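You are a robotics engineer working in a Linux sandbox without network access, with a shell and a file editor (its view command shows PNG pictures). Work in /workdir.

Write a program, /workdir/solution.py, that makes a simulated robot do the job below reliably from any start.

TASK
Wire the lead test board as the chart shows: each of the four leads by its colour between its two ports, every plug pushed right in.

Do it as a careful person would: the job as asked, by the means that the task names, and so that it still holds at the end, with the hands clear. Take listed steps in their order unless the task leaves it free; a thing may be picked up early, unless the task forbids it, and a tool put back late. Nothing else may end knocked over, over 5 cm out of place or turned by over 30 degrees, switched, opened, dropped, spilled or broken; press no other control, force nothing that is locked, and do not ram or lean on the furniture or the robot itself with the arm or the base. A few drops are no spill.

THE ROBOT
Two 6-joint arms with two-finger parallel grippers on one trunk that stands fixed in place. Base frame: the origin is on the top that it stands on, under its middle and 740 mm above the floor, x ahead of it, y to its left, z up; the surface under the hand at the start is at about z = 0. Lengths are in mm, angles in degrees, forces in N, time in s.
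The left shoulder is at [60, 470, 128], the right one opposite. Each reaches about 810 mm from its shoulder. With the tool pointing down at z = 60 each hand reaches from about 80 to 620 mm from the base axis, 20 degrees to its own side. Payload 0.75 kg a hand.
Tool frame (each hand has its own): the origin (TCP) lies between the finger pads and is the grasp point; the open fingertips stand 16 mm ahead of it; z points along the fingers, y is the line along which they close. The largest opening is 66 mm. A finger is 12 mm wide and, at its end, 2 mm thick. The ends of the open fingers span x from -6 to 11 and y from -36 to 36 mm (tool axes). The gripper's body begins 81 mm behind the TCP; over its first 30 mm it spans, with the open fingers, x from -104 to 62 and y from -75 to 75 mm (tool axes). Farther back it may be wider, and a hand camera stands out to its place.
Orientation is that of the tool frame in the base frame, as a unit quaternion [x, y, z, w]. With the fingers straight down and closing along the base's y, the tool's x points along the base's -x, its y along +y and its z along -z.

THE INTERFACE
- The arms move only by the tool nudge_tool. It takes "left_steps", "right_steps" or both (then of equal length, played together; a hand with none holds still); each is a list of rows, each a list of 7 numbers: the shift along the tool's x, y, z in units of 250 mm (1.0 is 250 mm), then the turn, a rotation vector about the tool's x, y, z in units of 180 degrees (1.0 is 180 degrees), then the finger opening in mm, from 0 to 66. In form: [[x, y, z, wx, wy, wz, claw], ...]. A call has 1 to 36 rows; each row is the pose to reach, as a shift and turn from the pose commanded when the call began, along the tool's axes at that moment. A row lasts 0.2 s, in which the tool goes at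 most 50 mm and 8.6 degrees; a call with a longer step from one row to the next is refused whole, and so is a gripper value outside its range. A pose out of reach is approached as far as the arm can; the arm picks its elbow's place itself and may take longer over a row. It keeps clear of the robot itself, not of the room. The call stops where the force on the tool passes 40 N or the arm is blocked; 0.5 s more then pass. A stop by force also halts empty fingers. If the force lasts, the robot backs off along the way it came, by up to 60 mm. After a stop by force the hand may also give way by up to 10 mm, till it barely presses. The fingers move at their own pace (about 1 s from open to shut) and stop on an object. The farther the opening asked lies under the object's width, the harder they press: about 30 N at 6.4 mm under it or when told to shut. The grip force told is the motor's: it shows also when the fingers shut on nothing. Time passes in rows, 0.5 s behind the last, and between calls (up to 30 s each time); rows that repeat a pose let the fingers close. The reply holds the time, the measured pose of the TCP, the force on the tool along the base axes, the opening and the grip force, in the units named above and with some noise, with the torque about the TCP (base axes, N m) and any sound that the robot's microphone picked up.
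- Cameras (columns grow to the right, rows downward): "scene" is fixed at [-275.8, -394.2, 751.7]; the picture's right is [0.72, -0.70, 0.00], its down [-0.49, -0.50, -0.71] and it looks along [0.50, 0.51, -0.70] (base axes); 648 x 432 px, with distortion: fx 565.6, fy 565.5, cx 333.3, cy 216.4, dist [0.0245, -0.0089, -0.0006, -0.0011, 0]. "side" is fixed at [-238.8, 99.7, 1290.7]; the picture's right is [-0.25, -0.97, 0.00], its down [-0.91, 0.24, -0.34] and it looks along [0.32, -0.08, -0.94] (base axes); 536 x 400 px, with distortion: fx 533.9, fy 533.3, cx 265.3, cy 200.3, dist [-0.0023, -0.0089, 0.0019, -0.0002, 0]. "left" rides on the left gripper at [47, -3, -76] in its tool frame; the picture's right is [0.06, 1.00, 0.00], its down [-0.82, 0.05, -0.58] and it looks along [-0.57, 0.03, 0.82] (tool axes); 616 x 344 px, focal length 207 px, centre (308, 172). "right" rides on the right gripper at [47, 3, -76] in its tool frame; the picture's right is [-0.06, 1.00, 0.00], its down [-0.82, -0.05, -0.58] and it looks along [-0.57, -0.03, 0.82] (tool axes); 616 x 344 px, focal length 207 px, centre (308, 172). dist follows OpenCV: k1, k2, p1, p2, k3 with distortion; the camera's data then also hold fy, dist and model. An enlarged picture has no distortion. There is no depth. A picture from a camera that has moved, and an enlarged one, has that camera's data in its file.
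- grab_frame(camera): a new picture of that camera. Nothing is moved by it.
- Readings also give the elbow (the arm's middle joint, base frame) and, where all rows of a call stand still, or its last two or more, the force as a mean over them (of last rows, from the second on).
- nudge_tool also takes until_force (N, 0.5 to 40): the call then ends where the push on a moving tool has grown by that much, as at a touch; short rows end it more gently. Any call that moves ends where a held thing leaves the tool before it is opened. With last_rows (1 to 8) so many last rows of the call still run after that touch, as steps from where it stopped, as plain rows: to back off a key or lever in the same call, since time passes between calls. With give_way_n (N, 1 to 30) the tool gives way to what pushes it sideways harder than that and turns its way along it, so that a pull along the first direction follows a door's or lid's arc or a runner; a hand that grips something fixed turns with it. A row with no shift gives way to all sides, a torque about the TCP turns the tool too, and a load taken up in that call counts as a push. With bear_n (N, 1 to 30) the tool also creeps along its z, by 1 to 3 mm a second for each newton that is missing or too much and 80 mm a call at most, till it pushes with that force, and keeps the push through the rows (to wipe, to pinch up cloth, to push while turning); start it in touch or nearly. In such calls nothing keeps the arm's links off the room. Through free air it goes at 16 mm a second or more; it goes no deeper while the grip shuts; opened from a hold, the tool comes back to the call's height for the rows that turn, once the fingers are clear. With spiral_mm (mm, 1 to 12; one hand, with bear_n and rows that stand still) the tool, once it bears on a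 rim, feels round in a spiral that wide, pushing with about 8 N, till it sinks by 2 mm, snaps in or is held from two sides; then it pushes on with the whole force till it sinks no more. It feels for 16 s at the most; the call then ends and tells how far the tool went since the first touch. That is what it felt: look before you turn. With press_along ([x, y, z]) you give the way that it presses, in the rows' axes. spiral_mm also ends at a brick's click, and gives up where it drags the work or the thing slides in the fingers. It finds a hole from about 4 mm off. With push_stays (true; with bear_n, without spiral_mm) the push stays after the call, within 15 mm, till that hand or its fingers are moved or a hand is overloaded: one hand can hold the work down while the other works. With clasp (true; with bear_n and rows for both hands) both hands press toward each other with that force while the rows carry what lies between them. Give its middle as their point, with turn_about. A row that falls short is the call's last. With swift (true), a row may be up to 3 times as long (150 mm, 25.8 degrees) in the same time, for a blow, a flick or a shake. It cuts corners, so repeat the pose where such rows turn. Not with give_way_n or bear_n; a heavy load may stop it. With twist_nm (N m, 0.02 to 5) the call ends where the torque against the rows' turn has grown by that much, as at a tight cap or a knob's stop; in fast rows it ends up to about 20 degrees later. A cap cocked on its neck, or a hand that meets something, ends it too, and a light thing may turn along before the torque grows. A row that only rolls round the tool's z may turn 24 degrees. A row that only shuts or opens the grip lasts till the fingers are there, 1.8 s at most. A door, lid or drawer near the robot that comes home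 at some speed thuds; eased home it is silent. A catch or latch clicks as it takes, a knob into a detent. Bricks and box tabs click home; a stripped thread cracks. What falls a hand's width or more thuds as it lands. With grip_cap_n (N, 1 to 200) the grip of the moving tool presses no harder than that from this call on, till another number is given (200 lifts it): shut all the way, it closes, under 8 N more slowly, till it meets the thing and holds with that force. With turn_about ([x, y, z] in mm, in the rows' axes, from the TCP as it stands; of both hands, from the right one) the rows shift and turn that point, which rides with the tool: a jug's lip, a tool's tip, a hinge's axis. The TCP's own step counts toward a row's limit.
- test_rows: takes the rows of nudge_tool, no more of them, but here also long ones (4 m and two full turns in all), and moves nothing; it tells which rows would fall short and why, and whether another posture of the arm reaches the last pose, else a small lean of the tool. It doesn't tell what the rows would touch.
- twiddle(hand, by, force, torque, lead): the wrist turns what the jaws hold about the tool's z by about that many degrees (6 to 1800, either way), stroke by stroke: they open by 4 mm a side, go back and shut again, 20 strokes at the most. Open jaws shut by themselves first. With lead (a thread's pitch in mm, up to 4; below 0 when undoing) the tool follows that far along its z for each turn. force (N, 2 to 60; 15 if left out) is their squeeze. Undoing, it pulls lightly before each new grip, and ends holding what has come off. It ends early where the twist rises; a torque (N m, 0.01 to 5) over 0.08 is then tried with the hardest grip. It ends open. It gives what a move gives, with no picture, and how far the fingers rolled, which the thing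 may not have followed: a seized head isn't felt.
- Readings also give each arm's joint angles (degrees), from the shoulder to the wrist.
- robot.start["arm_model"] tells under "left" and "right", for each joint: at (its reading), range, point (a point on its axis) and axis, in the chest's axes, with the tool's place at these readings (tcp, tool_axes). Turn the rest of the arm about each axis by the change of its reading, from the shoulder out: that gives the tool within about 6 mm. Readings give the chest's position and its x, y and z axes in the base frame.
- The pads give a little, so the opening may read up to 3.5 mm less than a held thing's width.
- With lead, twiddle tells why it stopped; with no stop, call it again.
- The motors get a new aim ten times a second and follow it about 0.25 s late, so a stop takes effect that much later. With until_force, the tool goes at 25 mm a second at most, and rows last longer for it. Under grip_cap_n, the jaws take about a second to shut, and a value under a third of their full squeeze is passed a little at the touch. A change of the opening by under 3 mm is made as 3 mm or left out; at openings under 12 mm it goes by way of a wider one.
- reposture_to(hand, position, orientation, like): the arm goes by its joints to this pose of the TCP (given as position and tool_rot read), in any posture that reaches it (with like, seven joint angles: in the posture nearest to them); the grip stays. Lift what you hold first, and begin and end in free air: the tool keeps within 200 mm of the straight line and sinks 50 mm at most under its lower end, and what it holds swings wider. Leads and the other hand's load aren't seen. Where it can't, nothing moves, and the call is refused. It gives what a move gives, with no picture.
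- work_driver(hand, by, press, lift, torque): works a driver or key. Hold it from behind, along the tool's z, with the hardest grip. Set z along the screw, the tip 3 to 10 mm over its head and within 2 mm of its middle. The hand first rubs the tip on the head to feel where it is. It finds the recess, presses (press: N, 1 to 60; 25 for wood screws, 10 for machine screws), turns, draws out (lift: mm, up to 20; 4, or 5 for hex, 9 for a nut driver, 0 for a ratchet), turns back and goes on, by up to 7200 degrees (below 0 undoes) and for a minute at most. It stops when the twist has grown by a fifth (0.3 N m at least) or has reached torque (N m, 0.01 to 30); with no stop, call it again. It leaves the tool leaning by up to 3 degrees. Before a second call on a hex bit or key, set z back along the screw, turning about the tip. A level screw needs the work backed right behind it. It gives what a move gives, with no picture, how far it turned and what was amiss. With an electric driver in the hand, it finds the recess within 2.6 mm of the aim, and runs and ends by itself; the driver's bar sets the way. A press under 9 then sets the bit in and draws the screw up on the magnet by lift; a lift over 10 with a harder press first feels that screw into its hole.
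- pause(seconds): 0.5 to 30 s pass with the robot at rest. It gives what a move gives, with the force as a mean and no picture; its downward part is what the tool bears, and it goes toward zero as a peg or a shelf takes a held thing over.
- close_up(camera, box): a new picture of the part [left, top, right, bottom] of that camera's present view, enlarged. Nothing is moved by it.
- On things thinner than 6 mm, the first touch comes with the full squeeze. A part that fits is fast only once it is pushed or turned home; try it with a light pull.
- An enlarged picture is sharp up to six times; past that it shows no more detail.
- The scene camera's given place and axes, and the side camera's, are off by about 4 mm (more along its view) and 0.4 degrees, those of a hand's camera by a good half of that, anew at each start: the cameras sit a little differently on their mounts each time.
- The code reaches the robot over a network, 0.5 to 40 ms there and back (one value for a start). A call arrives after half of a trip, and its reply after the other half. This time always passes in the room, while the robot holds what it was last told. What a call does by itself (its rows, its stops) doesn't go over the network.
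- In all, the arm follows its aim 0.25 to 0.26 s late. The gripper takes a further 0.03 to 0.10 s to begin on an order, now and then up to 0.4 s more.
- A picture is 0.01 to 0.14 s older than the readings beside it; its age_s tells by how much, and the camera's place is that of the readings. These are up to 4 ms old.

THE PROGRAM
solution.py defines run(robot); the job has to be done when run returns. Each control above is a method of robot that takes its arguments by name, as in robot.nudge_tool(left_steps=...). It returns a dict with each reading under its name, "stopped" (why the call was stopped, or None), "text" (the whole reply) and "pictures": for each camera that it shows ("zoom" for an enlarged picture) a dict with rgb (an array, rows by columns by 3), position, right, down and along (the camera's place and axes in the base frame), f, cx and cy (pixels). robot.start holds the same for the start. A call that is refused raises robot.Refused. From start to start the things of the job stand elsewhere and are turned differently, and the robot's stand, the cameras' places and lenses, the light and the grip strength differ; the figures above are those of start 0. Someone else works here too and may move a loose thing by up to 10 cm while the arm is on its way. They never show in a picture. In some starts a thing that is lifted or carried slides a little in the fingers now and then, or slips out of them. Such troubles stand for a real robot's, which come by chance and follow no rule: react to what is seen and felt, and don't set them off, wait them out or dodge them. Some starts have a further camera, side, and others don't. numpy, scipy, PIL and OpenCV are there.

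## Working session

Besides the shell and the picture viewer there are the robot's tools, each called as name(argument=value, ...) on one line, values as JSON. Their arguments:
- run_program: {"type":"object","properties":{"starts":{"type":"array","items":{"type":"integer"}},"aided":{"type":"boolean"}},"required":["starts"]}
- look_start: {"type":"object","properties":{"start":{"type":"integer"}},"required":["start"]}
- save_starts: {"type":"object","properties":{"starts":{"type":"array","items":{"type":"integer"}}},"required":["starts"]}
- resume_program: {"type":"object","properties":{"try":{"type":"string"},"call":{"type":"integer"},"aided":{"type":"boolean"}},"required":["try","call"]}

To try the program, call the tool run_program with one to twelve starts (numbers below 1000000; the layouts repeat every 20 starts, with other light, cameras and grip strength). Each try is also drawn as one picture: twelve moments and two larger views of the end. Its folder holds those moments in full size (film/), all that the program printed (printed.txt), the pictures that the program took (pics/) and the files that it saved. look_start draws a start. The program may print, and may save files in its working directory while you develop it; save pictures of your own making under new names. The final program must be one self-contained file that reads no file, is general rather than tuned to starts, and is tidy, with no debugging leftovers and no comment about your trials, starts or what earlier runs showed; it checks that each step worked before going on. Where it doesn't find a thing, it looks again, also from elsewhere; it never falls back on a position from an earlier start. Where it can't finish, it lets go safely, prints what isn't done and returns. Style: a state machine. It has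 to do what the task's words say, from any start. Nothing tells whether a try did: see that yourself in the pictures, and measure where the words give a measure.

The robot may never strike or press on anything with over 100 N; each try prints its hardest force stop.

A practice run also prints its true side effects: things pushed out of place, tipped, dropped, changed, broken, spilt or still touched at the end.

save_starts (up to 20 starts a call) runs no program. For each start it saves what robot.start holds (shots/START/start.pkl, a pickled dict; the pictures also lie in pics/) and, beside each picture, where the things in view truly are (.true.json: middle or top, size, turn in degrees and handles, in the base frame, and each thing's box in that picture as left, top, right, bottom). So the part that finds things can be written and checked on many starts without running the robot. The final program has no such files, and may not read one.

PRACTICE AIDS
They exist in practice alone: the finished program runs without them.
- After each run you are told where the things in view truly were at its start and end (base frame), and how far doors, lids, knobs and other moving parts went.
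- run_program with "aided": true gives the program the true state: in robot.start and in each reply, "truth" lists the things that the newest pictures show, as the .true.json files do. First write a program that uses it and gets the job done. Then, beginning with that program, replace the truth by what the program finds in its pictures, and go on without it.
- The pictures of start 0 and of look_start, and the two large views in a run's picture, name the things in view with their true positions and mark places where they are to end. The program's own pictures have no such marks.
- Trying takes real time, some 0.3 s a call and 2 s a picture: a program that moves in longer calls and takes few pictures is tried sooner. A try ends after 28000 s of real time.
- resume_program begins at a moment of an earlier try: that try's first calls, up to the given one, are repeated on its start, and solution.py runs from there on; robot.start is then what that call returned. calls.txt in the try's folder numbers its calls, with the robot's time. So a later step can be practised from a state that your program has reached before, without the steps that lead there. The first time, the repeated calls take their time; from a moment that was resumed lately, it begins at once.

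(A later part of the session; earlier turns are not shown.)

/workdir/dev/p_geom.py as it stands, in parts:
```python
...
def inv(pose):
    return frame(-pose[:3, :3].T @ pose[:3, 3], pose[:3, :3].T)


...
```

```bash
cd /workdir/dev; cat p_arm.py
```

```text
# ---------------------------------------------------------------- one arm with its camera
# Hand frame: the tool frame as the camera sees the fingers.

JOINT_AXES = (2, 1, 1, 0, 1, 0)
LAST_LINK_TO_TOOL = np.array([[0, 0, 1.0], [0, 1, 0], [-1, 0, 0]])
DOWN = np.diag([-1.0, 1, -1])
FINGER_END, FINGER_NEAR, FINGER_FAR = 16.0, 8.2, -1.8       # corners of a fingertip in the hand frame
FULL_OPENING = 66.0
POSE_NOISE = spread(0.25, 0.08) ** 2


def finger_corners(opening, side):
    """Up the far edge, the tip's far and near corner, its outer corner, up the outer edge, and the knuckle."""
    corners = np.array([[-14.4, 3.45, -20], [FINGER_FAR, 0, FINGER_END], [FINGER_NEAR, 0, FINGER_END],
                        [FINGER_NEAR, 1.7, FINGER_END], [12.4, 11.0, -5], [12.9, 12.2, -7.5]])
    return (corners + [0, opening / 2, 0]) * [1, side, 1]


def finger_outline(opening):
    parts = []
    for side in (1, -1):
        far_up, far, near, outer, outer_up, _ = finger_corners(opening, side)
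        parts += [(line_points(near, far, 10)[1:-1], far - near, [0, -side, 0], DARK, 0.05),
                  (line_points(far, far_up, 17)[1:], far_up - far, [0, -side, 0], DARK, 0.05),
                  (line_points(outer, outer_up, 17)[1:], outer_up - outer, [0.8, 0, 0.6], DARK, 0.05)]
    return Outline(parts)


def hand_rotation(yaw, tilt):
    """Fingers down, leaning by `tilt` toward the heading `yaw`; the camera looks the same way."""
    return rot(2, yaw) @ rot(1, -tilt) @ DOWN


class Arm:
    """Knows where its camera truly is on the board, and moves frames that ride with that camera.

    The readings are corrected by a model (joint offsets, their drift with posture, the camera's
    mount, the board's place) that is refitted to every picture of the board. The commands lead the
    aim by the sag and the friction band of each joint.
    """

    def __init__(self, rig, side, share):
        self.rig, self.side, self.share, self.board = rig, side, share, rig.board
        start = rig.robot.start
        points = np.array(start["arm_model"][side]["point"])
        self.shoulder = points[1] + start["chest position"]
        upper, fore, hand = np.linalg.norm(np.diff([*points[[1, 3, 5]], start["arm_model"][side]["tcp"]], axis=0), axis=1)
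        self.links = (0, upper, fore, 0, 0, hand)
        tool = self.read_pose(start)
        self.mount = inv(tool) @ Picture(start["pictures"][side]).pose
        self.hand = inv(self.mount)                     # the hand in the camera's frame
        self.joints = self.solve(tool)
        self.home = self.solve(frame((self.board[0, 3] - 40, 100 if side == "left" else -100, 50), hand_rotation(0, 0.3)))
        self.slack = np.zeros(6)                        # where each command lies in its friction band, -1 to 1
        self.command = self.joints + self.lead(self.joints, self.slack)
        self.opening = self.width = start[f"{side}_gripper_width"]

    # -- kinematics

    def read_pose(self, reply):
        return frame(reply[f"{self.side}_position"], Rotation.from_quat(reply[f"{self.side}_tool_rot"]).as_matrix())

    def chain(self, joints):
        """The tool's pose and each joint's twist, in the base frame."""
        rotation, position, points, axes = np.eye(3), self.shoulder, [], []
        for angle, axis, length in zip(joints, JOINT_AXES, self.links):
            points.append(position)
            axes.append(rotation[:, axis])
            rotation = rotation @ rot(axis, angle)
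            position = position + rotation[:, 0] * length
        return frame(position, rotation @ LAST_LINK_TO_TOOL), np.c_[np.cross(points, axes), axes].T

    def solve(self, tool):
        _, upper, fore, _, _, hand = self.links
        wrist = tool[:3, 3] - hand * tool[:3, 2] - self.shoulder
        elbow = math.acos(np.clip((wrist @ wrist - upper ** 2 - fore ** 2) / (2 * upper * fore), -1, 1))
        waist = math.atan2(wrist[1], wrist[0])
        shoulder = -math.atan2(wrist[2], math.hypot(*wrist[:2])) - math.atan2(fore * math.sin(elbow), upper + fore * math.cos(elbow))
        rest = (rot(2, waist) @ rot(1, shoulder + elbow)).T @ tool[:3, :3] @ LAST_LINK_TO_TOOL.T
        return np.array([waist, shoulder, elbow, math.atan2(rest[1, 0], -rest[2, 0]),
                         math.acos(np.clip(rest[0, 0], -1, 1)), math.atan2(rest[0, 1], rest[0, 2])])

    @staticmethod
    def margin(joints):
        """Degrees to the nearest end of the joint ranges that the arm works well in."""
        _, shoulder, elbow, roll, bend, spin = np.degrees(joints)
        return min(-11 - shoulder, elbow - 16, 155 - elbow, 110 - abs(roll), bend - 18, 123 - bend, 168 - abs(spin))

    # -- where the camera truly is

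    @property
    def error(self):
        return self.rig.error[self.share]

    def offsets(self, joints):
        return self.error[:6] + self.error[6:42].reshape(6, 6) @ (joints - self.home)

    def camera(self, joints=None, with_gain=False):
        """The camera in the board frame; `with_gain` adds how the model's errors move it."""
        joints = self.joints if joints is None else joints
        tool, twists = self.chain(joints + self.offsets(joints))
        in_base = tool @ self.mount @ small(self.error[42:48])
        pose = inv(self.board @ small(self.error[48:])) @ in_base
        if not with_gain:
            return pose
        twists = adjoint(inv(in_base)) @ twists
        return pose, np.c_[twists, np.kron(twists, joints - self.home), np.eye(6), -adjoint(inv(pose))]

    def joints_for(self, pose, part):
        """The readings at which `part` (given in the camera's frame) has this pose on the board."""
        in_base = self.board @ small(self.error[48:]) @ pose @ inv(part)
        true = self.solve(in_base @ inv(self.mount @ small(self.error[42:48])))
        return true - self.offsets(true - self.offsets(true))

    def where(self, part):
        return self.camera() @ part

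    def camera_spread(self):
        gain = self.camera(with_gain=True)[1]
        return root(2 * gain @ self.rig.doubt[self.share, self.share] @ gain.T + 4 * POSE_NOISE)

    # -- pictures

    def picture(self, around=None, zoom=1.0, mask_fingers=True):
        """A picture of the hand's camera; with `zoom`, enlarged round a point given in the camera's frame."""
        if zoom == 1:
            data = self.rig.robot.grab_frame(camera=self.side)["pictures"][self.side]
        else:
            lens = self.rig.robot.start["pictures"][self.side]
            size = np.array(lens["rgb"].shape[1::-1])
            half = size / zoom / 2
            middle = np.clip(around[:2] / max(around[2], 1) * lens["f"] + [lens["cx"], lens["cy"]], half, size - half)
            data = self.rig.robot.close_up(camera=self.side, box=np.r_[middle - half, middle + half].tolist())["pictures"]["zoom"]
        picture = Picture(data)
        if mask_fingers:
            self.mask_fingers(picture)
        return picture

    def mask_fingers(self, picture):
        for side in (1, -1):
            far_up, far, near, outer, _, knuckle = finger_corners(self.width, side)
            root_end, aside = far + 2.1 * (far_up - far), np.array([0, 150 * side, 0])
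            pixels = picture.project(apply(self.hand, [root_end, far, near, outer, knuckle, knuckle + aside, root_end + aside]))
            cv2.fillPoly(picture.hidden, [np.rint(pixels).astype(np.int32)], 255)

    def see_board(self, pictures, least=25):
        """Fits the board to the pictures and learns from it, also if it has slid; None if it isn't made out."""
        pose, own = inv(self.camera()), self.camera_spread()
        fit = Fit(pictures, board_outline, pose, own)
        if fit.support < 0.75 or fit.surprise > 3.5:
            loose = Fit(pictures, board_outline, pose, np.c_[own, adjoint(pose) @ spread((8, 8, 0), (0, 0, 1.5))])
            better = loose.matched > 1.15 * fit.matched or (loose.matched > 0.9 * fit.matched and fit.surprise > 3.5)
            if better and loose.support > 0.7 and loose.matched >= least:
                self.rig.loosen(8, 1.5)
                fit = loose
        if fit.matched < least or fit.support < 0.55 or fit.surprise > 6:
            return None
        self.rig.learn(self, fit)
        return fit

    def see_fingers(self):
        """Measures where the open fingers stand in the camera's frame."""
        picture = self.picture(apply(self.hand, [3, 0, 8]), 3.0, mask_fingers=False)
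        fit = Fit([picture], lambda *_: finger_outline(self.width), self.hand, adjoint(self.hand) @ spread(2.5, 0.05))
        if fit.support < 0.75:
            return False
        self.hand = fit.pose
        return True

    # -- motion

    def lead(self, joints, slack):
        """How far the command must lie ahead of each joint, for gravity and for friction."""
        tool, twists = self.chain(joints)
        lever = -(twists[2] + np.cross(twists[3:].T, tool[:3, 3])[:, 2]) / 500
        fore = self.links[2] * math.cos(joints[1] + joints[2]) / 500
        shoulder, elbow = (lever[1] + fore + self.links[1] * math.cos(joints[1]) / 500) / 2, (lever[2] + fore) / 2
        sag = [0, 0.17 - 1.57 * shoulder, 0.4 - 1.36 * elbow, -1.08 * lever[3], 0.08 - 0.92 * lever[4], 0]
        band = [0.16, 0.3 + 0.83 * shoulder, 0.42, 0.13, 0.19, 0.17]
        return np.radians(sag + slack * np.array(band))

    def note(self, reply, command=None, touching=False):
        """Takes in a reading. In free air the command is reckoned anew from where the joints stand."""
        joints, command = self.solve(self.read_pose(reply)), self.command if command is None else command
        band = self.lead(joints, 1) - self.lead(joints, 0)
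        moved, slack = joints - self.joints, (command - joints - self.lead(joints, 0)) / band
        slid = (np.abs(moved) > np.radians(0.12)) & (moved * slack > 0) & (np.abs(command - self.command) > 1e-6)
        self.slack = np.where(slid, np.sign(moved), np.clip(slack, -1, 1))
        self.joints, self.width = joints, reply[f"{self.side}_gripper_width"]
        self.command = command if touching else joints + self.lead(joints, self.slack)

    def course(self, goals, part, pace):
        """Joint readings along straight lines through the goals; headings turn the way that the wrist allows."""
        here, path = self.where(part), [self.joints]
        base = self.board[:3, :3]
        for goal in goals:
            turns = []
            for pose in (here, goal):
                hand = base @ pose[:3, :3] @ part[:3, :3].T @ self.hand[:3, :3]
                outward = apply(self.board, pose[:3, 3]) - self.shoulder
                bearing = math.atan2(outward[1], outward[0])
                turns.append(bearing + wrap(math.atan2(-hand[0, 1], hand[1, 1]) - bearing))
            turn = turns[1] - turns[0]
            rest = step_of(frame(rotation=here[:3, :3].T @ rot(2, -turn) @ goal[:3, :3]))
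            shift = goal[:3, 3] - here[:3, 3]
            count = math.ceil(max(np.linalg.norm(shift), 230 * (abs(turn) + np.linalg.norm(rest)), 0.01) / pace)
            for share in np.arange(1, count + 1) / count:
                rotation = rot(2, share * turn) @ here[:3, :3] @ small(share * rest)[:3, :3]
                path.append(self.joints_for(frame(here[:3, 3] + share * shift, rotation), part))
            here = goal

    def follow(self, path, opening=None, hold=1, touching=False, **options):
        """Runs along joint readings, of which the first is the present one."""
        commands, slack = [], self.slack
        for index in range(1, len(path)):
            way = path[min(index + 1, len(path) - 1)] - path[max(index - 3, 0)]
            slack = np.where(np.abs(way) > np.radians(0.05), np.sign(way), slack)
            commands.append(path[index] + self.lead(path[index], slack))
        return self.send(commands + commands[-1:] * hold, opening, touching, **options)

    def send(self, commands, opening=None, touching=False, **options):
        """Sends joint commands as rows of tool steps; gives the reason if the robot stopped the move."""
        self.opening = self.opening if opening is None else opening
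        steps, last = [], self.command
        for command in commands:
            step = step_of(inv(self.chain(last)[0]) @ self.chain(command)[0])
            count = math.ceil(max(np.linalg.norm(step[:3]) / 44, np.degrees(np.linalg.norm(step[3:])) / 7.8, 1e-3))
            steps += [last + (command - last) * share for share in np.arange(1, count + 1) / count]
            last = command
        for first in range(0, len(steps), 36):
            chunk, origin = steps[first:first + 36], inv(self.chain(self.command)[0])
            rows = [[*(step_of(origin @ self.chain(step)[0]) / ([250] * 3 + [np.pi] * 3)).tolist(), float(self.opening)]
                    for step in chunk]
            reply = self.rig.robot.nudge_tool(**{f"{self.side}_steps": rows}, **options)
            self.rig.note(reply, self, chunk[-1], touching)
            if reply["stopped"]:
                self.slack = np.zeros(6)
                self.command = self.joints + self.lead(self.joints, self.slack)
                return reply["stopped"]
        return None

    def move(self, goals, part, pace=22.0, **options):
        return self.follow(self.course(goals, part, pace), **options)

    def settle(self, goal, part, within=0.5, tries=5):
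        """Corrects the pose in small steps until `part` is at the goal; gives the distance left."""
        for attempt in range(tries + 1):
            miss = step_of(inv(goal) @ self.where(part))
            if attempt == tries or (np.linalg.norm(miss[:3]) < within and np.linalg.norm(miss[3:]) < np.radians(0.8)):
                return np.linalg.norm(miss[:3])
            self.move([goal], part, pace=4.0)

    def grip(self, opening, rows=3, **options):
        return self.send([self.command] * rows, opening, touching=True, **options)


class Rig:
    """The robot with its two arms and the error model of their readings."""

    def __init__(self, robot, board):
        self.robot, self.reply, self.board = robot, robot.start, board
        each = np.r_[np.radians([2.0] * 6 + [0.35] * 36), np.diag(spread(2.2, 0.3)), np.diag(spread(2, 0.25))]
        self.error, self.doubt, self.sightings = np.zeros(108), np.diag(np.tile(each, 2) ** 2), []
        self.loosen(7, 0.7)
        self.arms = [Arm(self, "left", slice(0, 54)), Arm(self, "right", slice(54, 108))]

    def loosen(self, shift, turn, step=np.zeros(6)):
        """Allows for the board having slid by `step`, give or take `shift` mm and `turn` degrees."""
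        both = np.vstack([np.zeros((48, 6)), np.eye(6)] * 2)
        slide = both @ spread((shift, shift, 0), (0, 0, turn))
        self.error, self.doubt = self.error + both @ step, self.doubt + slide @ slide.T
        self.prior, self.sightings = (self.error, np.linalg.inv(self.doubt)), []

    def learn(self, arm, fit):
        """Refits the error model to all sightings since the board last slid, this one included."""
        information = fit.information @ np.linalg.inv(np.eye(6) + POSE_NOISE @ fit.information)
        self.sightings.append([arm, arm.joints, fit.pose, information, 1.0])
        for _ in range(2):
            normal, pull = self.prior[1].copy(), self.prior[1] @ (self.prior[0] - self.error)
            for sighting in self.sightings:
                arm, joints, seen, information, trust = sighting
                pose, gain = arm.camera(joints, with_gain=True)
                miss = -step_of(seen @ pose)
                normal[arm.share, arm.share] += trust * gain.T @ information @ gain
                pull[arm.share] += trust * gain.T @ information @ miss
                if sighting is not self.sightings[-1]:
                    sighting[4] = 1 / (1 + miss @ information @ miss / 25)
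            self.doubt = np.linalg.inv(normal)
            self.error = self.error + self.doubt @ pull

    def note(self, reply, mover=None, command=None, touching=False):
        self.reply = reply
        for arm in self.arms:
            arm.note(reply, *((command, touching) if arm is mover else (None, True)))

    def rest(self, seconds=0.5):
        self.note(self.robot.pause(seconds=seconds))
```

```bash
cd /workdir/dev; cat xl.py x7.py dbg.py dl.py mont.py
```

```text
def hp(x,y,z,yaw=0,tilt=20): return frame((x,y,z),hand_rotation(np.radians(yaw),np.radians(tilt)))
def up(T,dz): return frame((0,0,dz))@T
def grasp_pose(S,tilt,roll=0,gap=1.0):
    R=rot(0,np.radians(roll))@hand_rotation(0,np.radians(tilt))
    return frame(np.array([-S.body/2-6,0,-S.height/2+gap+abs(math.sin(np.radians(roll)))*(S.width/2+4)])-R@[FINGER_NEAR,0,FINGER_END],R)
def setup(robot,sides=(0,1)):
    board,fit=find_board(Picture(robot.start['pictures']['scene']))
    rig=Rig(robot,board)
    for a,s in zip(rig.arms,(1,-1)):
        a.see_fingers()
        for g in (hp(-70,s*150,150),hp(-50,s*110,90,-s*15),hp(-40,s*100,80,-s*55,25),hp(-20,s*170,70,s*10)):
            a.move([g],a.hand); f=a.see_board([a.picture()])
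        a.move([hp(-70,s*280,150)],a.hand)
    return rig
def see_plug(a,col,S,P,sp,zoom=4,name='plug'):
    G=inv(a.camera())@P; pic=a.picture(apply(G,[-S.body/2,0,0]),zoom)
    B=root((lambda m:m@m.T)(np.c_[adjoint(G)@sp,a.camera_spread()]))
    f=Fit([pic],plug_outline(S),G,B,[tint(pic,col)]); show(name,draw(f)); Q=a.camera()@f.pose
    L(name,Q[:3,3],np.degrees(step_of(inv(P)@Q)[3:]),f.matched,f.support); return Q,f
def flat(Q,S): return frame((*Q[:2,3],8+S.height/2),rot(2,heading(Q)))
def pick(a,col,S,P,tilt=20,roll=0):
    g=grasp_pose(S,tilt,roll)
    a.move([up(a.where(a.hand),max(0,110-a.where(a.hand)[2,3])),up(P@g,70),up(P@g,30)],a.hand,opening=S.width+22)
    f=a.see_board([a.picture()]); L('board',f and (f.matched,f.support,f.surprise))
    Q,f=see_plug(a,col,S,P,spread((4,4,.3),(1,1,4))); P=flat(Q,S)
    a.move([up(P@g,10)],a.hand,pace=8,opening=S.width+12); a.settle(up(P@g,10),a.hand,1.0,2)
    f=a.see_board([a.picture()]); L('board',f and (f.matched,f.support,f.surprise))
    Q,f=see_plug(a,col,S,P,spread((1,1,.3),(1,1,2))); P=flat(Q,S)
    a.move([P@g],a.hand,pace=3); L('at',sd(inv(P)@a.where(a.hand)@inv(g))); a.settle(P@g,a.hand,.6,2); L('at',sd(inv(P)@a.where(a.hand)@inv(g)))
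    Q,f=see_plug(a,col,S,P,spread((1,1,.3),(1,1,2))); L('in hand',sd(inv(a.hand@inv(g))@f.pose))
    a.grip(0,6); L('grip',a.width,a.rig.reply[a.side+'_grip_force'])
    held=see_held(a,col,S,a.hand@inv(g),g)
    a.move([up(a.where(held),45)],held,pace=10)
    return see_held(a,col,S,held,g),g
def see_held(a,col,S,held,g,pic=None):
    pic=pic or a.picture(apply(held,[-S.body/2+4,0,0]),4)
    f=Fit([pic],plug_outline(S),held,adjoint(held)@frame_spread(S),[tint(pic,col)]); show('held',draw(f)); keep('held',pic=pic.rgb,f=pic.focal,c=pic.centre,hand=a.hand,w=a.width,held=f.pose)
    L('held',sd(inv(a.hand@inv(g))@f.pose),f.matched,f.support,np.sqrt(np.diag(adjoint(inv(f.pose))@f.covariance@adjoint(inv(f.pose)).T))*[1,1,1,57,57,57],a.width); return f.pose
def frame_spread(S): return adjoint(frame((-S.body/2,0,0)))@spread((1.5,.7,1.5),(2,3,2))
def look(a,col,S,held,g,seat,tag):
    pics=[a.picture(),a.picture(apply(held,[-8,0,0]),3.5)]
    held=see_held(a,col,S,held,g,pics[1])
    for p in pics:
        pts=np.array([[x,y,z] for x in(-S.body-10,S.tip*.0) for y in(-S.width/2,S.width/2) for z in(-S.height/2,S.height/2+.6)])
        cv2.fillConvexPoly(p.hidden,cv2.convexHull(p.project(apply(held,pts)).astype(np.int32)),255)
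    f=Fit(pics,board_outline,inv(a.camera()),np.c_[a.camera_spread(),spread(1.5,.5)])
    show(tag,overlay(pics[1].rgb[...,::-1].copy(),f,1))
    L(tag,'seen',sd(inv(seat)@inv(f.pose)@held),'model',sd(inv(seat)@a.where(held)),f.matched,f.support,np.array(a.rig.reply[a.side+'_force']),a.width)
    return held,f
STIFF=np.array([150,170,230,54,80,10.])*1000
def yield_(a,part,force):
    """joint command offset for a board-frame force at the part"""
    tool,tw=a.chain(a.joints); p=(tool@a.mount@part)[:3,3]; F=a.board[:3,:3]@force
    return tw.T@np.r_[F,np.cross(p,F)]/STIFF
def gauge(a,col,S,held,seat,tag,held0,loose=0):
    pic=a.picture(apply(held,[-12,0,0]),3.5)
    fp=Fit([pic],plug_outline(S),held0,adjoint(held0)@adjoint(frame((-S.body/2,0,0)))@spread((1,.5,.4),(1,1.2,1.5)),[tint(pic,col)]); held=fp.pose
    im=draw(fp)
    pts=np.array([[x,y,z] for x in(-S.body-10,0) for y in(-S.width/2,S.width/2) for z in(-S.height/2,S.height/2+.4)])
    cv2.fillConvexPoly(pic.hidden,cv2.convexHull(pic.project(apply(held,pts)).astype(np.int32)),255)
    pts=np.array([[x,y,z] for x in(0,S.tip) for y in(-S.tip_width/2-.3,S.tip_width/2+.3) for z in(-2.5,2.5)])
    cv2.fillConvexPoly(pic.hidden,cv2.convexHull(pic.project(apply(held,pts)).astype(np.int32)),255)
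    f=Fit([pic],board_outline,inv(a.camera()),np.c_[a.camera_spread(),adjoint(inv(a.camera()))@spread((loose,loose/2,loose/4),0)])
    show(tag,overlay(im,f)); T=inv(seat)@inv(f.pose)@held; e=apply(inv(seat)@inv(f.pose),[0,0,0])-apply(T,[0,0,S.height/2]); sl=-e[2]/e[0]; x,y,z=T[:3,3]; tp=apply(T,[S.tip,0,0])
    L(tag,f'x {x:.2f} y {tp[1]:.2f} z {tp[2]:.2f} | ztouch {tp[2]+sl*(x+S.tip):.2f} xin {x+z/sl:.2f} |',np.degrees(step_of(T)[3:]),'model',apply(inv(seat)@a.where(held),[S.tip,0,0]),f.matched,f.support,'F',np.array(a.rig.reply[a.side+'_force']),'slip',step_of(inv(held0)@held)[[0,2,4]]*[1,1,57])
    return held,T,tp[2]+sl*(x+S.tip),x+z/sl
def press(a,goal,part,force,n=2,dead=.05):
    q=a.joints_for(goal,part); way=q-a.joints
    slack=np.where(np.abs(way)>np.radians(dead),np.sign(way),0)
    c=q+a.lead(q,slack)+yield_(a,part,np.array(force,float))
    return a.send([a.command+(c-a.command)*(k+1)/n for k in range(n)],touching=True)
def leave(a,S,held,seat):
    a.note(a.rig.reply)
    a.grip(S.width+10,5); a.rig.rest(); a.note(a.rig.reply)
    a.move([frame((-8,0,25))@a.where(a.hand),frame((-20,0,60))@a.where(a.hand)],a.hand,pace=8)
    show('after',a.picture(apply(inv(a.camera()),seat[:3,3]),4).rgb[...,::-1])
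def hold(a,x,y,z,yaw,tilt,N=22,pull=0):
    tip=a.hand@frame((FINGER_NEAR,0,FINGER_END)); R=hand_rotation(np.radians(yaw),np.radians(tilt)); G=frame((x,y,z),R)
    L('hold margin',a.margin(a.joints_for(G,tip)),np.degrees(a.joints_for(G,tip)))
    a.move([up(G,max(a.where(tip)[2,3]-z,70))@frame(),up(G,40)],tip,opening=66); f=a.see_board([a.picture()]); L('board',f and (f.matched,f.support))
    a.move([up(G,8)],tip,opening=0,pace=8,hold=4); 
    F0=np.array(a.rig.reply[a.side+'_force'])
    for n in (3,N/2,N):
        press(a,G,tip,(-pull*n/N,0,-n),4); L('hold',n,sd(inv(G)@a.where(tip)),np.array(a.rig.reply[a.side+'_force']),F0)
    a.rig.rest(2); L('hold rest',sd(inv(G)@a.where(tip)),np.array(a.rig.reply[a.side+'_force']))
    return tip,G
def unhold(a,tip,G):
    press(a,G,tip,(0,0,0),4); a.move([up(G,50)],tip,pace=10); a.move([up(G,80)],tip,opening=66)
def insert(a,col,S,port,held,g,h):
    seat=frame((FACE_X,port.y,PORT_Z)); held0=held; o=[b for b in a.rig.arms if b is not a][0]
    def back(d,y=0,z=0): return frame((-d-S.tip,y,z))@seat
    a.move([up(back(40),20),back(12)],held)
    tip,G=hold(o,*h)
    a.rig.loosen(1,.2); f=a.see_board([a.picture(),a.picture(apply(held,[-8,0,0]),3.5)]); L('board',f and (f.matched,f.support))
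    snap=False
    for t in range(3):
        L('--- trial',col,port.name,t)
        a.move([back(5)],held,pace=4); a.see_board([a.picture(),a.picture(apply(held,[-8,0,0]),3.5)])
        a.move([back(2)],held,pace=4)
        for k in range(5):
            e=(inv(back(2))@a.where(held))[:3,3]
            if np.hypot(e[1],e[2])<.6: break
            a.move([back(1.5)],held,pace=4,hold=0)
        held,T,zt,xi=gauge(a,col,S,held,seat,'near',held0)
        for F in (1,3,5,7.5,10,12.5,15,17.5,20,22.5,25):
            x=min((inv(seat)@a.where(held))[0,3]+1,0)
            press(a,frame((x,0,0))@seat,held,(F,0,0)); snap='snap' in a.rig.reply['text']
            held,T,zt,xi=gauge(a,col,S,held,seat,f'push{F}',held0,1); L('     holder',(inv(G)@o.where(tip))[:3,3],np.array(a.rig.reply[o.side+'_force']))
            if snap or (F>=12 and T[0,3]+S.tip<1.6): break
        x=(inv(seat)@a.where(held))[0,3]
        press(a,frame((x-F*.1,0,0))@seat,held,(0,0,0)); held,T,zt,xi=gauge(a,col,S,held,seat,f'relax',held0,2)
        if snap or T[0,3]+S.tip>2: break
        a.move([back(8)],held,pace=4); a.rig.loosen(1,.2)
    leave(a,S,held,seat); unhold(o,tip,G); a.rig.loosen(2,.4)
    for b,s in zip(a.rig.arms,(1,-1)):
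        b.move([up(b.where(b.hand),30),hp(-70,s*250,150)],b.hand,opening=66); f=b.see_board([b.picture()]); L('board now',f and f.support,b.error[48:]*[1,1,1,57,57,57])
def run(robot):
    robot=Spy(robot); rig=setup(robot); l,r=rig.arms; L('board now',l.error[48:]*[1,1,1,57,57,57])
    S=SHAPES['jack']; held,g=pick(r,'green',S,frame((10,-55,14),rot(2,np.pi/2)))
    insert(r,'green',S,PORTS[5],held,g,(100,70,102.7,-50,25))
    S=SHAPES['narrow']; held,g=pick(l,'blue',S,frame((10,55,13),rot(2,-np.pi/2)),14,7)
    insert(l,'blue',S,PORTS[0],held,g,(100,45,102.7,55,40))
    S=SHAPES['barrel']; held,g=pick(l,'yellow',S,frame((-86,55,14),rot(2,-np.pi/2)))
    insert(l,'yellow',S,PORTS[4],held,g,(100,-230,138.2,40,20))
    S=SHAPES['wide']; held,g=pick(l,'yellow',S,frame((-130,55,13),rot(2,-np.pi/2)))
    insert(l,'yellow',S,PORTS[2],held,g,(92,-60,77.6,55,25))
import pickle as _pk, time as _tm
np.set_printoptions(precision=2, suppress=True, linewidth=200)
_LOG=open('log.txt','w'); _REC=[]; _N=[0]
def L(*a):
    print(f'[{_N[0]}]',*[(f'{x:.2f}' if isinstance(x,float) else x) for x in a],file=_LOG,flush=True)
def sd(T):
    s=step_of(T); return f'{s[:3]} {np.degrees(s[3:])}'
class Spy:
    def __init__(s,robot): s._r=robot; s.start=robot.start; s.Refused=robot.Refused; s.truth=robot.start.get('truth')
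    def __getattr__(s,name):
        def f(**k):
            r=getattr(s._r,name)(**k); _N[0]+=1
            if r.get('truth'): s.truth=r['truth']
            extra=[l for l in r['text'].split('\n') if not l.startswith(('left_','right_','chest','head','time','left j','right j')) and name not in('close_up','grab_frame')]
            extra=[e for e in extra if not e.startswith(('stops so','stopped in'))]
            if extra or r.get('stopped'): L('  robot:',(r.get('stopped') or '')[:90],extra)
            return r
        return f
def draw(fit,k=0):
    pic=fit.pictures[k]; im=pic.rgb[...,::-1].copy(); im[cv2.morphologyEx(pic.hidden,cv2.MORPH_GRADIENT,np.ones((2,2)))>0]=(128,0,128); return overlay(im,fit,k)
def overlay(im,fit,k=0):
    n=0; pic=fit.pictures[k]
    for s in getattr(fit,'sets',[]):
        for q,g in zip(pic.project(apply(fit.pose,s.outline.point)),fit.good[n:n+s.count]): cv2.circle(im,(int(np.clip(q[0],-99,9999)*16),int(np.clip(q[1],-99,9999)*16)),18,(255,255,0) if g else (255,0,255),-1,cv2.LINE_AA,4)
        n+=s.count
    return im
def show(name,im): cv2.imwrite(f'd{_N[0]:04d}_{name}.jpg',im,[1,90])
def keep(name,**k): _pk.dump(k,open(f'k{_N[0]:04d}_{name}.pkl','wb'))
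def board_truth(things):
    b=[t for t in things if t['name']=='lead test board'][0]; return frame(b['centre'][:2]+[0],rot(2,np.radians(b['yaw']+90)))
import os,pickle,time,json
for f in('p_head','p_geom','p_fit','p_board','p_plug','p_arm','p_see','p_chart','p_task'):
    if os.path.exists(f'/workdir/dev/{f}.py'): exec(compile(open(f'/workdir/dev/{f}.py').read(),f,'exec'))
from mont import mont
np.set_printoptions(precision=2, suppress=True, linewidth=190)
def draw(fit,k=0,scale=1,pose=None):
    pic=fit.pictures[k]; im=cv2.resize(pic.rgb[...,::-1],None,fx=scale,fy=scale,interpolation=cv2.INTER_CUBIC)
    im[cv2.resize(cv2.morphologyEx(pic.hidden,cv2.MORPH_GRADIENT,np.ones((2,2))),im.shape[1::-1])>0]=(255,0,255)
    n=0
    for s in fit.sets:
        px=(pic.project(apply(fit.pose,s.outline.point))+.5)*scale-.5
        for q,g in zip(px,fit.good[n:n+s.count]): cv2.circle(im,(int(np.clip(q[0],-99,9999)*16),int(np.clip(q[1],-99,9999)*16)),18,(255,255,0) if g else (255,0,255),-1,cv2.LINE_AA,4)
        n+=s.count
    return im
def board_truth(things):
    b=[t for t in things if t['name']=='lead test board'][0]; return frame(b['centre'][:2]+[0],rot(2,np.radians(b['yaw']+90)))
import sys,cv2,numpy as np,glob,os
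def mont(ims,out,cols=3,scale=1.0,labels=None):
    ims=[cv2.resize(i,None,fx=scale,fy=scale,interpolation=cv2.INTER_AREA if scale<1 else cv2.INTER_CUBIC) if scale!=1 else i for i in ims]
    H=max(i.shape[0] for i in ims); W=max(i.shape[1] for i in ims)
    rows=(len(ims)+cols-1)//cols; o=np.zeros((rows*H,cols*W,3),np.uint8)
    for k,i in enumerate(ims):
        y,x=k//cols*H,k%cols*W; o[y:y+i.shape[0],x:x+i.shape[1]]=i if i.ndim==3 else i[...,None]
        if labels: cv2.putText(o,str(labels[k]),(x+4,y+16),0,0.55,(255,0,255),1,cv2.LINE_AA)
    cv2.imwrite(out,o)
if __name__=='__main__':
    out,cols,scale,rot=sys.argv[1],int(sys.argv[2]),float(sys.argv[3]),int(sys.argv[4]); fs=sys.argv[5:]
    ims=[cv2.imread(f) for f in fs]
    if rot: ims=[i[::-1,::-1].copy() for i in ims]
    mont(ims,out,cols,scale,[os.path.basename(f)[:-4] for f in fs])
```

View /workdir/start0/pics/000_scene.png

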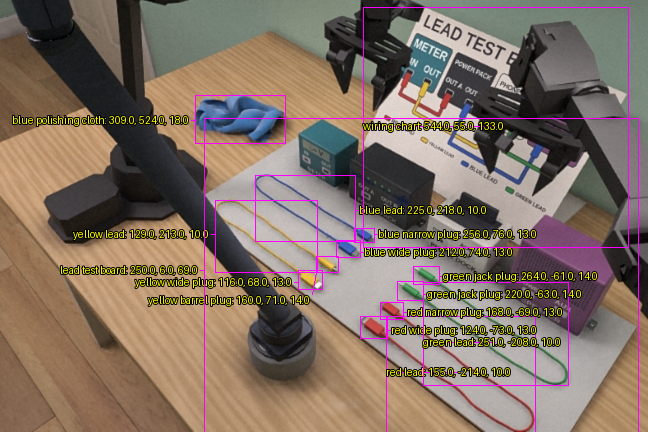

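```bash
cd /workdir/dev; cat ba_model.py ba1.py ba2.py ba3.py; ls ../runs; ls ../runs/013*/ | head -80; ls ../runs/013*/pics | wc -l; cat ../shots/0/pics/*scene*.true.json | head -c 3500
```

```text
import math,cv2,numpy as np
from scipy.spatial.transform import Rotation
PIXEL_SHIFT=-0.5
exec(open('p_geom.py').read()); exec(open('p_fit.py').read())
PAR=dict(fx=72.,pz=38.,pitch=55.,pw=23.,ph=16.,lw=23.,lh=16.,r=3.,
 y0=255.,y1=98.,y2=-77.,y3=-245.,w0=100.,w1=140.,w2=120.,w3=130.,h0=88.,h1=98.,h2=78.,h3=138.,d0=65.,d1=75.,d2=75.,d3=65.,
 fx0=0.,fx1=0.,fx2=0.,fx3=0.,bot=8.,
 hw_w=13.,hh_w=5.5,hw_n=9.5,hh_n=3.7,hd_b=7.,hd_j=4.7,dispw=74.,disph=20.,dispz=75.,ledz=82.,ledp=16.5,ledd=4.,
 bx0=-155.,bx1=155.,by0=-370.,by1=370.,bz=8.)
KINDS=['n','w','w','w','b','j','n','j']
def rect(x,y,z,w,h,cut,kind,slack,nw,nh):
    o=[]
    for s in(-1,1):
        o.append((line_points((x,y-w/2+cut,z+s*h/2),(x,y+w/2-cut,z+s*h/2),nw),[0,1,0],[0,0,s],kind,slack))
        o.append((line_points((x,y+s*w/2,z-h/2+cut),(x,y+s*w/2,z+h/2-cut),nh),[0,0,1],[0,s,0],kind,slack))
    return o
def circ(x,y,z,d,kind,slack,n):
    a=(np.arange(n)+.5)*2*np.pi/n; o=np.c_[0*a,np.cos(a),np.sin(a)]
    return [(np.array([x,y,z])+o*d/2,np.c_[0*a,-np.sin(a),np.cos(a)],o,kind,slack)]
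def boxes(p): return [((p['fx']+p['fx%d'%i],p['y%d'%i]-p['w%d'%i]/2,p['bot']),(p['fx']+p['d%d'%i],p['y%d'%i]+p['w%d'%i]/2,p['h%d'%i])) for i in range(4)]
def raw(p,eye):
    parts=[]
    for i,(lo,hi) in enumerate(boxes(p)):
        bo=box_outline(lo,hi,p['r'],eye,1e9,STEP,.4,False)
        for pts,a,o,k,s in bo: parts.append((line_points(1.5*pts[0]-.5*pts[1],1.5*pts[1]-.5*pts[0],12),a,o,k,s))
        x=lo[0]
        for j,s in enumerate((1,-1)):
            y=p['y%d'%i]+s*p['pitch']/2; k=KINDS[2*i+j]
            parts+=rect(x,y,p['pz'],p['lw'],p['lh'],3,LINE,.08,6,4) if i==2 else rect(x,y,p['pz'],p['pw'],p['ph'],3,BRIGHT,.12,6,4)
            parts+=rect(x,y,p['pz'],p['hw_'+k],p['hh_'+k],.7,DARK,.08,5,3) if k in'nw' else circ(x,y,p['pz'],p['hd_'+k],DARK,.08,10)
    parts+=rect(p['fx']+p['fx0'],p['y0'],p['dispz'],p['dispw'],p['disph'],3,BRIGHT,.1,12,4)
    for k in range(4): parts+=circ(p['fx']+p['fx1'],p['y1']+(k-1.5)*p['ledp'],p['ledz'],p['ledd'],BRIGHT,.1,6)
    for s,x in((-1,p['bx0']),(1,p['bx1'])): parts.append((line_points((x,-365,p['bz']),(x,365,p['bz']),70),[0,1,0],[s,0,0],STEP,.3))
    for s,y in((-1,p['by0']),(1,p['by1'])): parts.append((line_points((-150,y,p['bz']),(150,y,p['bz']),30),[1,0,0],[0,s,0],STEP,.3))
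    o=Outline(parts); o.index=np.arange(len(o.point)); return o
def model_for(p):
    def model(eye,pic):
        o=raw(p,eye); hid=np.zeros(len(o.point),bool)
        for lo,hi in boxes(p): hid|=behind_box(o.point,eye,np.add(lo,1.6),np.add(hi,-1.6))
        hid|=behind_box(o.point,eye,(120,-120,70),(140,-35,115))
        return o.keep(~hid)
    return model
FMASK=[np.array([[243,112],[246,140],[150,344],[0,344],[0,140],[150,135]]),np.array([[368,122],[364,150],[440,344],[616,344],[616,170],[470,150]])]
def hide(pic,h):
    for poly in FMASK:
        q=poly.astype(float)
        if h=='right': q[:,0]=616-q[:,0]
        q=(q-[308,172])/207.4*pic.focal+pic.centre
        cv2.fillPoly(pic.hidden,[q.astype(np.int32)],255)
def draw(fit,k=0,scale=1):
    im=cv2.resize(fit.pictures[k].rgb[...,::-1],None,fx=scale,fy=scale,interpolation=cv2.INTER_CUBIC); pic=fit.pictures[k]
    n=0
    for s in fit.sets:
        px=(pic.project(apply(fit.pose,s.outline.point))+.5)*scale-.5
        for q,g in zip(px,fit.good[n:n+s.count]): cv2.circle(im,(int(np.clip(q[0],-99,9999)*16),int(np.clip(q[1],-99,9999)*16)),18,(0,255,0) if g else (0,0,255),-1,cv2.LINE_AA,4)
        n+=s.count
    return im
from ba_model import *; import pickle,time; from mont import mont
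np.set_printoptions(precision=2, suppress=True, linewidth=190)
V=[]
for run in('004_start19','003_start14'):
    st,log,rec=pickle.load(open(f'../runs/{run}/log.pkl','rb'))
    b=[t for t in st['truth'] if t['name']=='lead test board'][0]; B=frame(b['centre'][:2]+[0],rot(2,np.radians(b['yaw']+90)))
    for n,t,k,r in log:
        if 'left_position' in r: last=r
        if n=='grab_frame':
            h=k['camera']; p=Picture(r['pictures'][h]); hide(p,h); V.append(dict(run=run,h=h,pics=[p],T=inv(p.pose)@B,read=last,tag=t,B=B))
        if n=='close_up':
            p=Picture(r['pictures']['zoom']); hide(p,h); V[-1]['pics'].append(p)
ims=[];lab=[]
for i,v in enumerate(V):
    t=time.time(); S=adjoint(frame((0,0,0)))@spread(6,3)
    f=Fit(v['pics'][:1],model_for(PAR),v['T'],S); f=Fit(v['pics'][:1],model_for(PAR),f.pose,S*.3); v['T0']=v['T']; v['T']=f.pose; v['sup']=f.support
    d=step_of(v['T0']@inv(f.pose)); 
    if i%8==0: print(i,v['h'],f.matched,round(f.support,2),d[:3],np.degrees(d[3:]),round(time.time()-t,2))
    if i%13==0: ims.append(draw(f)); lab.append(i)
mont(ims,'../v/a.png',3,1,lab); pickle.dump(V,open('V.pkl','wb'))
from ba_model import *; import pickle,time,sys; from mont import mont
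np.set_printoptions(precision=2, suppress=True, linewidth=190)
V=pickle.load(open('V.pkl','rb')); p=dict(PAR)
fixed={'bz','bx0','by1','by0','fx0'}
names=[k for k in p if k not in fixed]
for it,slack in enumerate([6,6,4,4,3,2,2,1.2,.8,.8]):
    H=np.eye(len(names))*1e-2; g=np.zeros(len(names)); keep=[]; rs=[]
    for v in V:
        pics=v['pics'] if it>2 else v['pics'][:1]
        if it in(3,5): v['T']=Fit(pics,model_for(p),v['T'],spread(2,1)).pose
        T=v['T']; eye=inv(T)[:3,3]; A=[];Bm=[];r=[];w=[]
        o0=raw(p,eye); D=[]
        for k in names:
            q=dict(p); q[k]+=1e-3; o1=raw(q,eye); D.append((o1.point-o0.point)/1e-3 if len(o1.point)==len(o0.point) else 0*o0.point)
        D=np.stack(D,-1)
        for pic in pics:
            s=Profiles(pic,T,model_for(p)(eye,pic),spread(.0,0)+np.diag([0,0,0,1,1,0])*slack/3/pic.focal[0]*2,3,None)
            if not s.count: continue
            pl,stg=s.peaks(np.zeros(s.count),slack); tr=stg**2/(stg**2+.05**2)/(1+.5*(pl/(s.sigma+.6*slack))**2)**2
            A.append(s.jacobian); Bm.append(np.einsum('ni,nik->nk',s.jacobian[:,:3]@T[:3,:3],D[s.outline.index])); r.append(pl); w.append(tr/s.sigma**2); rs.append(pl[tr>.25])
        if not A: continue
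        A,Bm,r,w=np.vstack(A),np.vstack(Bm),np.concatenate(r),np.concatenate(w)
        Haa=(A.T*w)@A+np.linalg.inv(spread(3,2)**2); Hab=(A.T*w)@Bm; ga=A.T@(w*r); Hi=np.linalg.inv(Haa)
        H+=(Bm.T*w)@Bm-Hab.T@Hi@Hab; g+=Bm.T@(w*r)-Hab.T@Hi@ga; keep.append((v,Hi,Hab,ga))
    d=np.linalg.solve(H,g)
    for k,x in zip(names,d): p[k]+=x
    for v,Hi,Hab,ga in keep: v['T']=small(Hi@(ga-Hab@d))@v['T']
    rs=np.concatenate(rs); print(it,len(rs),rs.std())
sd=np.sqrt(np.diag(np.linalg.inv(H)))
print(' '.join(f'{k}={p[k]:.2f}({s:.2f})' for k,s in zip(names,sd)))
pickle.dump((V,p),open('V2.pkl','wb'))
from ba_model import *; import pickle
V,p=pickle.load(open('V2.pkl','rb'))
p.update(fx=70,pz=40,pitch=54,pw=22.7,ph=14.8,lw=22.3,lh=14,r=3.7,y0=245,y1=90,y2=-80,y3=-245,w0=99,w1=138.6,w2=120,w3=129,h0=93,h1=102.7,h2=77.6,h3=138.2,d0=69,d1=74,d2=74,d3=74,fx1=0,fx2=0,fx3=0,bot=8.1,dispz=77.1,ledz=83.55,ledp=16,bx1=154.3)
out=[]
for v in V:
    f=Fit(v['pics'],model_for(p),v['T'],spread(2,1)); f=Fit(v['pics'],model_for(p),f.pose,spread(4,2))
    out.append(dict(run=v['run'],h=v['h'],T=f.pose,info=f.information,sup=f.support,n=f.matched,read={k:x for k,x in v['read'].items() if k not in('truth','text')},cam=v['pics'][0].pose,B=v['B']))
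pickle.dump((out,p),open('V3.pkl','wb'))
002_start4
003_start14
004_start19
005_start10
005_start13
005_start5
006_start16
007_start4
008_start4
009_start19
010_start19
011_start19
012_start19
013_start19
calls.txt
d0023_plug.jpg
d0028_plug.jpg
d0032_plug.jpg
d0034_held.jpg
d0036_held.jpg
d0052_near.jpg
d0054_push1.jpg
d0056_push3.jpg
d0058_push5.jpg
d0060_push7.5.jpg
d0062_push10.jpg
d0064_push12.5.jpg
d0066_push15.jpg
d0068_push17.5.jpg
d0070_push20.jpg
d0072_push22.5.jpg
d0074_push25.jpg
d0076_relax.jpg
d0080_after.jpg
d0090_plug.jpg
d0095_plug.jpg
d0099_plug.jpg
d0101_held.jpg
d0103_held.jpg
d0119_near.jpg
d0121_push1.jpg
d0123_push3.jpg
d0125_push5.jpg
d0127_push7.5.jpg
d0129_push10.jpg
d0131_push12.5.jpg
d0133_push15.jpg
d0135_push17.5.jpg
d0137_relax.jpg
d0141_after.jpg
d0151_plug.jpg
d0156_plug.jpg
d0160_plug.jpg
d0162_held.jpg
d0164_held.jpg
d0180_near.jpg
d0182_push1.jpg
d0184_push3.jpg
d0186_push5.jpg
d0188_push7.5.jpg
d0190_push10.jpg
d0192_push12.5.jpg
d0194_push15.jpg
d0196_push17.5.jpg
d0198_push20.jpg
d0200_push22.5.jpg
d0202_push25.jpg
d0204_relax.jpg
d0208_after.jpg
d0218_plug.jpg
d0223_plug.jpg
d0227_plug.jpg
d0229_held.jpg
d0231_held.jpg
d0247_near.jpg
d0249_push1.jpg
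d0251_push3.jpg
d0253_push5.jpg
d0255_push7.5.jpg
d0257_push10.jpg
d0259_push12.5.jpg
d0261_push15.jpg
d0263_relax.jpg
d0267_after.jpg
film
film.png
k0034_held.pkl
k0036_held.pkl
k0101_held.pkl
k0103_held.pkl
k0162_held.pkl
k0164_held.pkl
k0229_held.pkl
k0231_held.pkl
238
{"time_s": 0.0, "things": [{"name": "red lead", "centre": [155.0, -214.0, 10.0], "corners": [[126.0, -95.0, 13.0], [147.0, -321.0, 10.0], [178.0, -321.0, 10.0], [170.0, -88.0, 13.0]], "top_z": 13.0, "box": [386, 316, 535, 433]}, {"name": "red wide plug", "centre": [124.0, -73.0, 13.0], "size": [17.0, 10.0, 49.0], "yaw": 4.0, "tilt": 90, "foot_top_z": [8.0, 18.0], "box": [360, 316, 387, 338]}, {"name": "red narrow plug", "centre": [168.0, -69.0, 13.0], "size": [14.0, 10.0, 42.0], "yaw": 3.0, "tilt": 90, "foot_top_z": [8.0, 18.0], "box": [380, 302, 403, 319]}, {"name": "yellow lead", "centre": [129.0, 213.0, 10.0], "corners": [[103.0, 316.0, 10.0], [114.0, 91.0, 13.0], [158.0, 93.0, 14.0], [136.0, 318.0, 10.0]], "top_z": 14.0, "box": [215, 200, 317, 272]}, {"name": "yellow wide plug", "centre": [116.0, 68.0, 13.0], "size": [17.0, 10.0, 49.0], "yaw": -176.0, "tilt": 90, "foot_top_z": [8.0, 18.0], "box": [298, 270, 322, 289]}, {"name": "yellow barrel plug", "centre": [160.0, 71.0, 14.0], "size": [12.0, 12.0, 50.0], "yaw": -176.0, "tilt": 90, "foot_top_z": [8.0, 20.0], "box": [316, 256, 338, 272]}, {"name": "blue lead", "centre": [225.0, 218.0, 10.0], "corners": [[206.0, 326.0, 10.0], [210.0, 96.0, 13.0], [254.0, 95.0, 13.0], [236.0, 328.0, 10.0]], "top_z": 13.0, "box": [255, 175, 355, 241]}, {"name": "blue wide plug", "centre": [212.0, 74.0, 13.0], "size": [17.0, 10.0, 49.0], "yaw": -176.0, "tilt": 90, "foot_top_z": [8.0, 18.0], "box": [336, 240, 360, 257]}, {"name": "blue narrow plug", "centre": [256.0, 76.0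, 13.0], "size": [14.0, 10.0, 42.0], "yaw": -177.0, "tilt": 90, "foot_top_z": [8.0, 18.0], "box": [354, 228, 374, 242]}, {"name": "green lead", "centre": [251.0, -208.0, 10.0], "corners": [[221.0, -87.0, 14.0], [244.0, -316.0, 10.0], [274.0, -318.0, 10.0], [265.0, -85.0, 14.0]], "top_z": 14.0, "box": [423, 282, 568, 385]}, {"name": "green jack plug", "centre": [220.0, -63.0, 14.0], "size": [12.0, 12.0, 52.0], "yaw": 4.0, "tilt": 90, "foot_top_z": [8.0, 20.0], "box": [397, 281, 423, 300]}, {"name": "green jack plug", "centre": [264.0, -61.0, 14.0], "size": [12.0, 12.0, 52.0], "yaw": 4.0, "tilt": 90, "foot_top_z": [8.0, 20.0], "box": [413, 266, 439, 284]}, {"name": "lead test board", "centre": [250.0, 6.0, 69.0], "size": [740.0, 310.0, 138.0], "yaw": -86.0, "tilt": 0, "foot_top_z": [0.0, 138.0], "box": [204, 118, 638, 441]}, {"name": "wiring chart", "centre": [544.0, 55.0, 133.0], "size": [420.0, 193.0, 265.0], "yaw": -91.0, "tilt": 0, "foot_top_z": [0.0, 265.0], "box": [363, 7, 628, 247]}, {"name": "blue polishing cloth", "centre": [309.0, 524.0, 18.0], "corners": [[236.0, 578.0, 3.0], [307.0, 422.0, 1.0], [400.0, 470.0, 9.0], [362.0, 604.0, 1.0]], "top_z": 58.0, "own_corners": [[249.0, 597.0, 9.0], [287.0, 515.0, 1.0], [296.0, 469.0, 4.0], [362.0, 604.0, 1.0]], "lies_open": 0.26, "box": [195, 95, 285, 143]}]}
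```

```bash
cd /workdir/dev; cat > dk1.py <<'E'
exec(open('dl.py').read())
import pickle
V,p=pickle.load(open('V2.pkl','rb')) if False else (None,None)
o,p=pickle.load(open('V3.pkl','rb'))
print(p); print(len(o))
for i,v in enumerate(o):
    e=inv(v['T'])[:3,3]; 
    if e[1]<20: print(i,v['run'],v['h'],e,round(v['sup'],2),v['n'])
E
python dk1.py | head -120; ls ../runs/003_start14 ../runs/004_start19; ls ../runs/004_start19/pics | head
```

```text
{'fx': 70, 'pz': 40, 'pitch': 54, 'pw': 22.7, 'ph': 14.8, 'lw': 22.3, 'lh': 14, 'r': 3.7, 'y0': 245, 'y1': 90, 'y2': -80, 'y3': -245, 'w0': 99, 'w1': 138.6, 'w2': 120, 'w3': 129, 'h0': 93, 'h1': 102.7, 'h2': 77.6, 'h3': 138.2, 'd0': 69, 'd1': 74, 'd2': 74, 'd3': 74, 'fx0': 0.0, 'fx1': 0, 'fx2': 0, 'fx3': 0, 'bot': 8.1, 'hw_w': np.float64(13.101821768306754), 'hh_w': np.float64(5.370605371877781), 'hw_n': np.float64(9.657401501696835), 'hh_n': np.float64(3.5800850002075904), 'hd_b': np.float64(6.1705541620628095), 'hd_j': np.float64(4.301590960321337), 'dispw': np.float64(72.55366236444263), 'disph': np.float64(20.419122025876078), 'dispz': 77.1, 'ledz': 83.55, 'ledp': 16, 'ledd': np.float64(5.328947247063944), 'bx0': -155.0, 'bx1': 154.3, 'by0': -370.0, 'by1': 370.0, 'bz': 8.0}
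110
12 004_start19 left [-85.11 -77.5  115.84] 0.7 182
13 004_start19 left [-61.4  -11.55 139.1 ] 0.79 234
14 004_start19 left [-55.4  -77.41 104.18] 0.73 174
15 004_start19 left [ -52.14 -100.51  109.19] 0.72 133
16 004_start19 left [-56.4  -45.82  87.72] 0.76 118
17 004_start19 right [ -81.32 -243.74  129.76] 0.83 178
18 004_start19 right [ -57.37 -177.77  157.61] 0.92 254
19 004_start19 right [ -61.98 -311.97  156.97] 0.94 214
20 004_start19 right [ -51.98 -244.88  111.66] 0.85 146
21 004_start19 right [ -52.37 -268.32  108.62] 0.9 103
22 004_start19 right [ -50.65 -217.62  111.63] 0.89 138
23 004_start19 right [-83.8  -80.35 115.59] 0.72 195
24 004_start19 right [-56.74  -9.95 157.64] 0.93 279
25 004_start19 right [ -61.58 -143.65  147.48] 0.88 272
26 004_start19 right [-53.45 -81.11 103.68] 0.78 169
27 004_start19 right [ -55.11 -102.44   89.67] 0.75 119
28 004_start19 right [-53.34 -54.16 103.64] 0.75 127
42 004_start19 right [   6.48 -150.52  156.37] 0.7 219
43 004_start19 right [-87.44 -93.14 113.06] 0.76 112
44 004_start19 right [ -38.98 -148.93  156.32] 0.89 246
45 004_start19 right [-133.83  -97.35  112.17] 0.78 131
46 004_start19 right [ -89.51 -149.2   157.88] 0.82 150
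47 004_start19 right [-184.32  -96.35  113.03] 0.85 196
48 004_start19 right [-119.45 -139.89  173.  ] 0.85 106
49 004_start19 right [-228.39  -95.62  113.6 ] 0.82 240
51 003_start14 right [ -88.88 -227.81  209.57] 0.81 179
53 003_start14 right [-178.17 -243.6   208.96] 0.87 193
55 003_start14 right [-153.53 -289.78  245.16] 0.78 215
57 003_start14 right [-144.89 -235.45  250.69] 0.71 341
59 003_start14 right [ -93.97 -148.43  207.02] 0.85 298
61 003_start14 right [-165.86 -182.7   244.35] 0.83 235
63 003_start14 right [-107.64 -166.55  263.82] 0.64 117
65 003_start14 right [-128.6  -249.33  256.96] 0.69 321
67 003_start14 right [-112.42 -214.82  243.28] 0.87 321
69 003_start14 right [ -72.48 -194.54  244.88] 0.72 178
71 003_start14 right [-134.91 -169.31  239.03] 0.89 306
73 003_start14 right [-116.52 -279.41  168.99] 0.68 202
75 003_start14 right [-163.83 -235.92  175.73] 0.94 181
77 003_start14 right [-131.92 -277.98  215.8 ] 0.71 317
79 003_start14 right [ -92.48 -150.89  229.15] 0.85 366
81 003_start14 right [ -88.86 -279.65  168.03] 0.64 148
83 003_start14 right [-148.58 -204.72  236.7 ] 0.69 312
85 003_start14 right [ -84.6  -258.84  241.49] 0.79 250
87 003_start14 right [-180.37 -203.55  246.41] 0.74 186
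89 003_start14 right [-112.99 -178.12  232.88] 0.76 384
91 003_start14 right [-137.41 -268.88  138.35] 0.73 140
93 003_start14 right [-142.43 -287.34  188.52] 0.75 281
95 003_start14 right [-109.78 -222.44  172.41] 0.74 156
97 003_start14 right [-136.46 -173.07  212.44] 0.75 195
99 003_start14 right [-129.75 -199.75  231.96] 0.87 307
101 003_start14 right [-148.04 -273.82  149.04] 0.78 194
103 003_start14 right [-136.1  -209.3   174.49] 0.73 146
105 003_start14 right [ -64.29 -290.07  177.36] 0.74 201
107 003_start14 right [ -96.02 -188.52  245.17] 0.69 159
109 003_start14 right [-123.65 -175.72  235.73] 0.76 216
../runs/003_start14:
calls.txt
film
film.png
log.pkl
pics
printed.txt
solution.py

../runs/004_start19:
calls.txt
film
film.png
log.pkl
pics
printed.txt
solution.py
000_left.json
000_left.png
000_right.json
000_right.png
000_scene.json
000_scene.png
000_side.json
000_side.png
003_left.json
003_left.png
```

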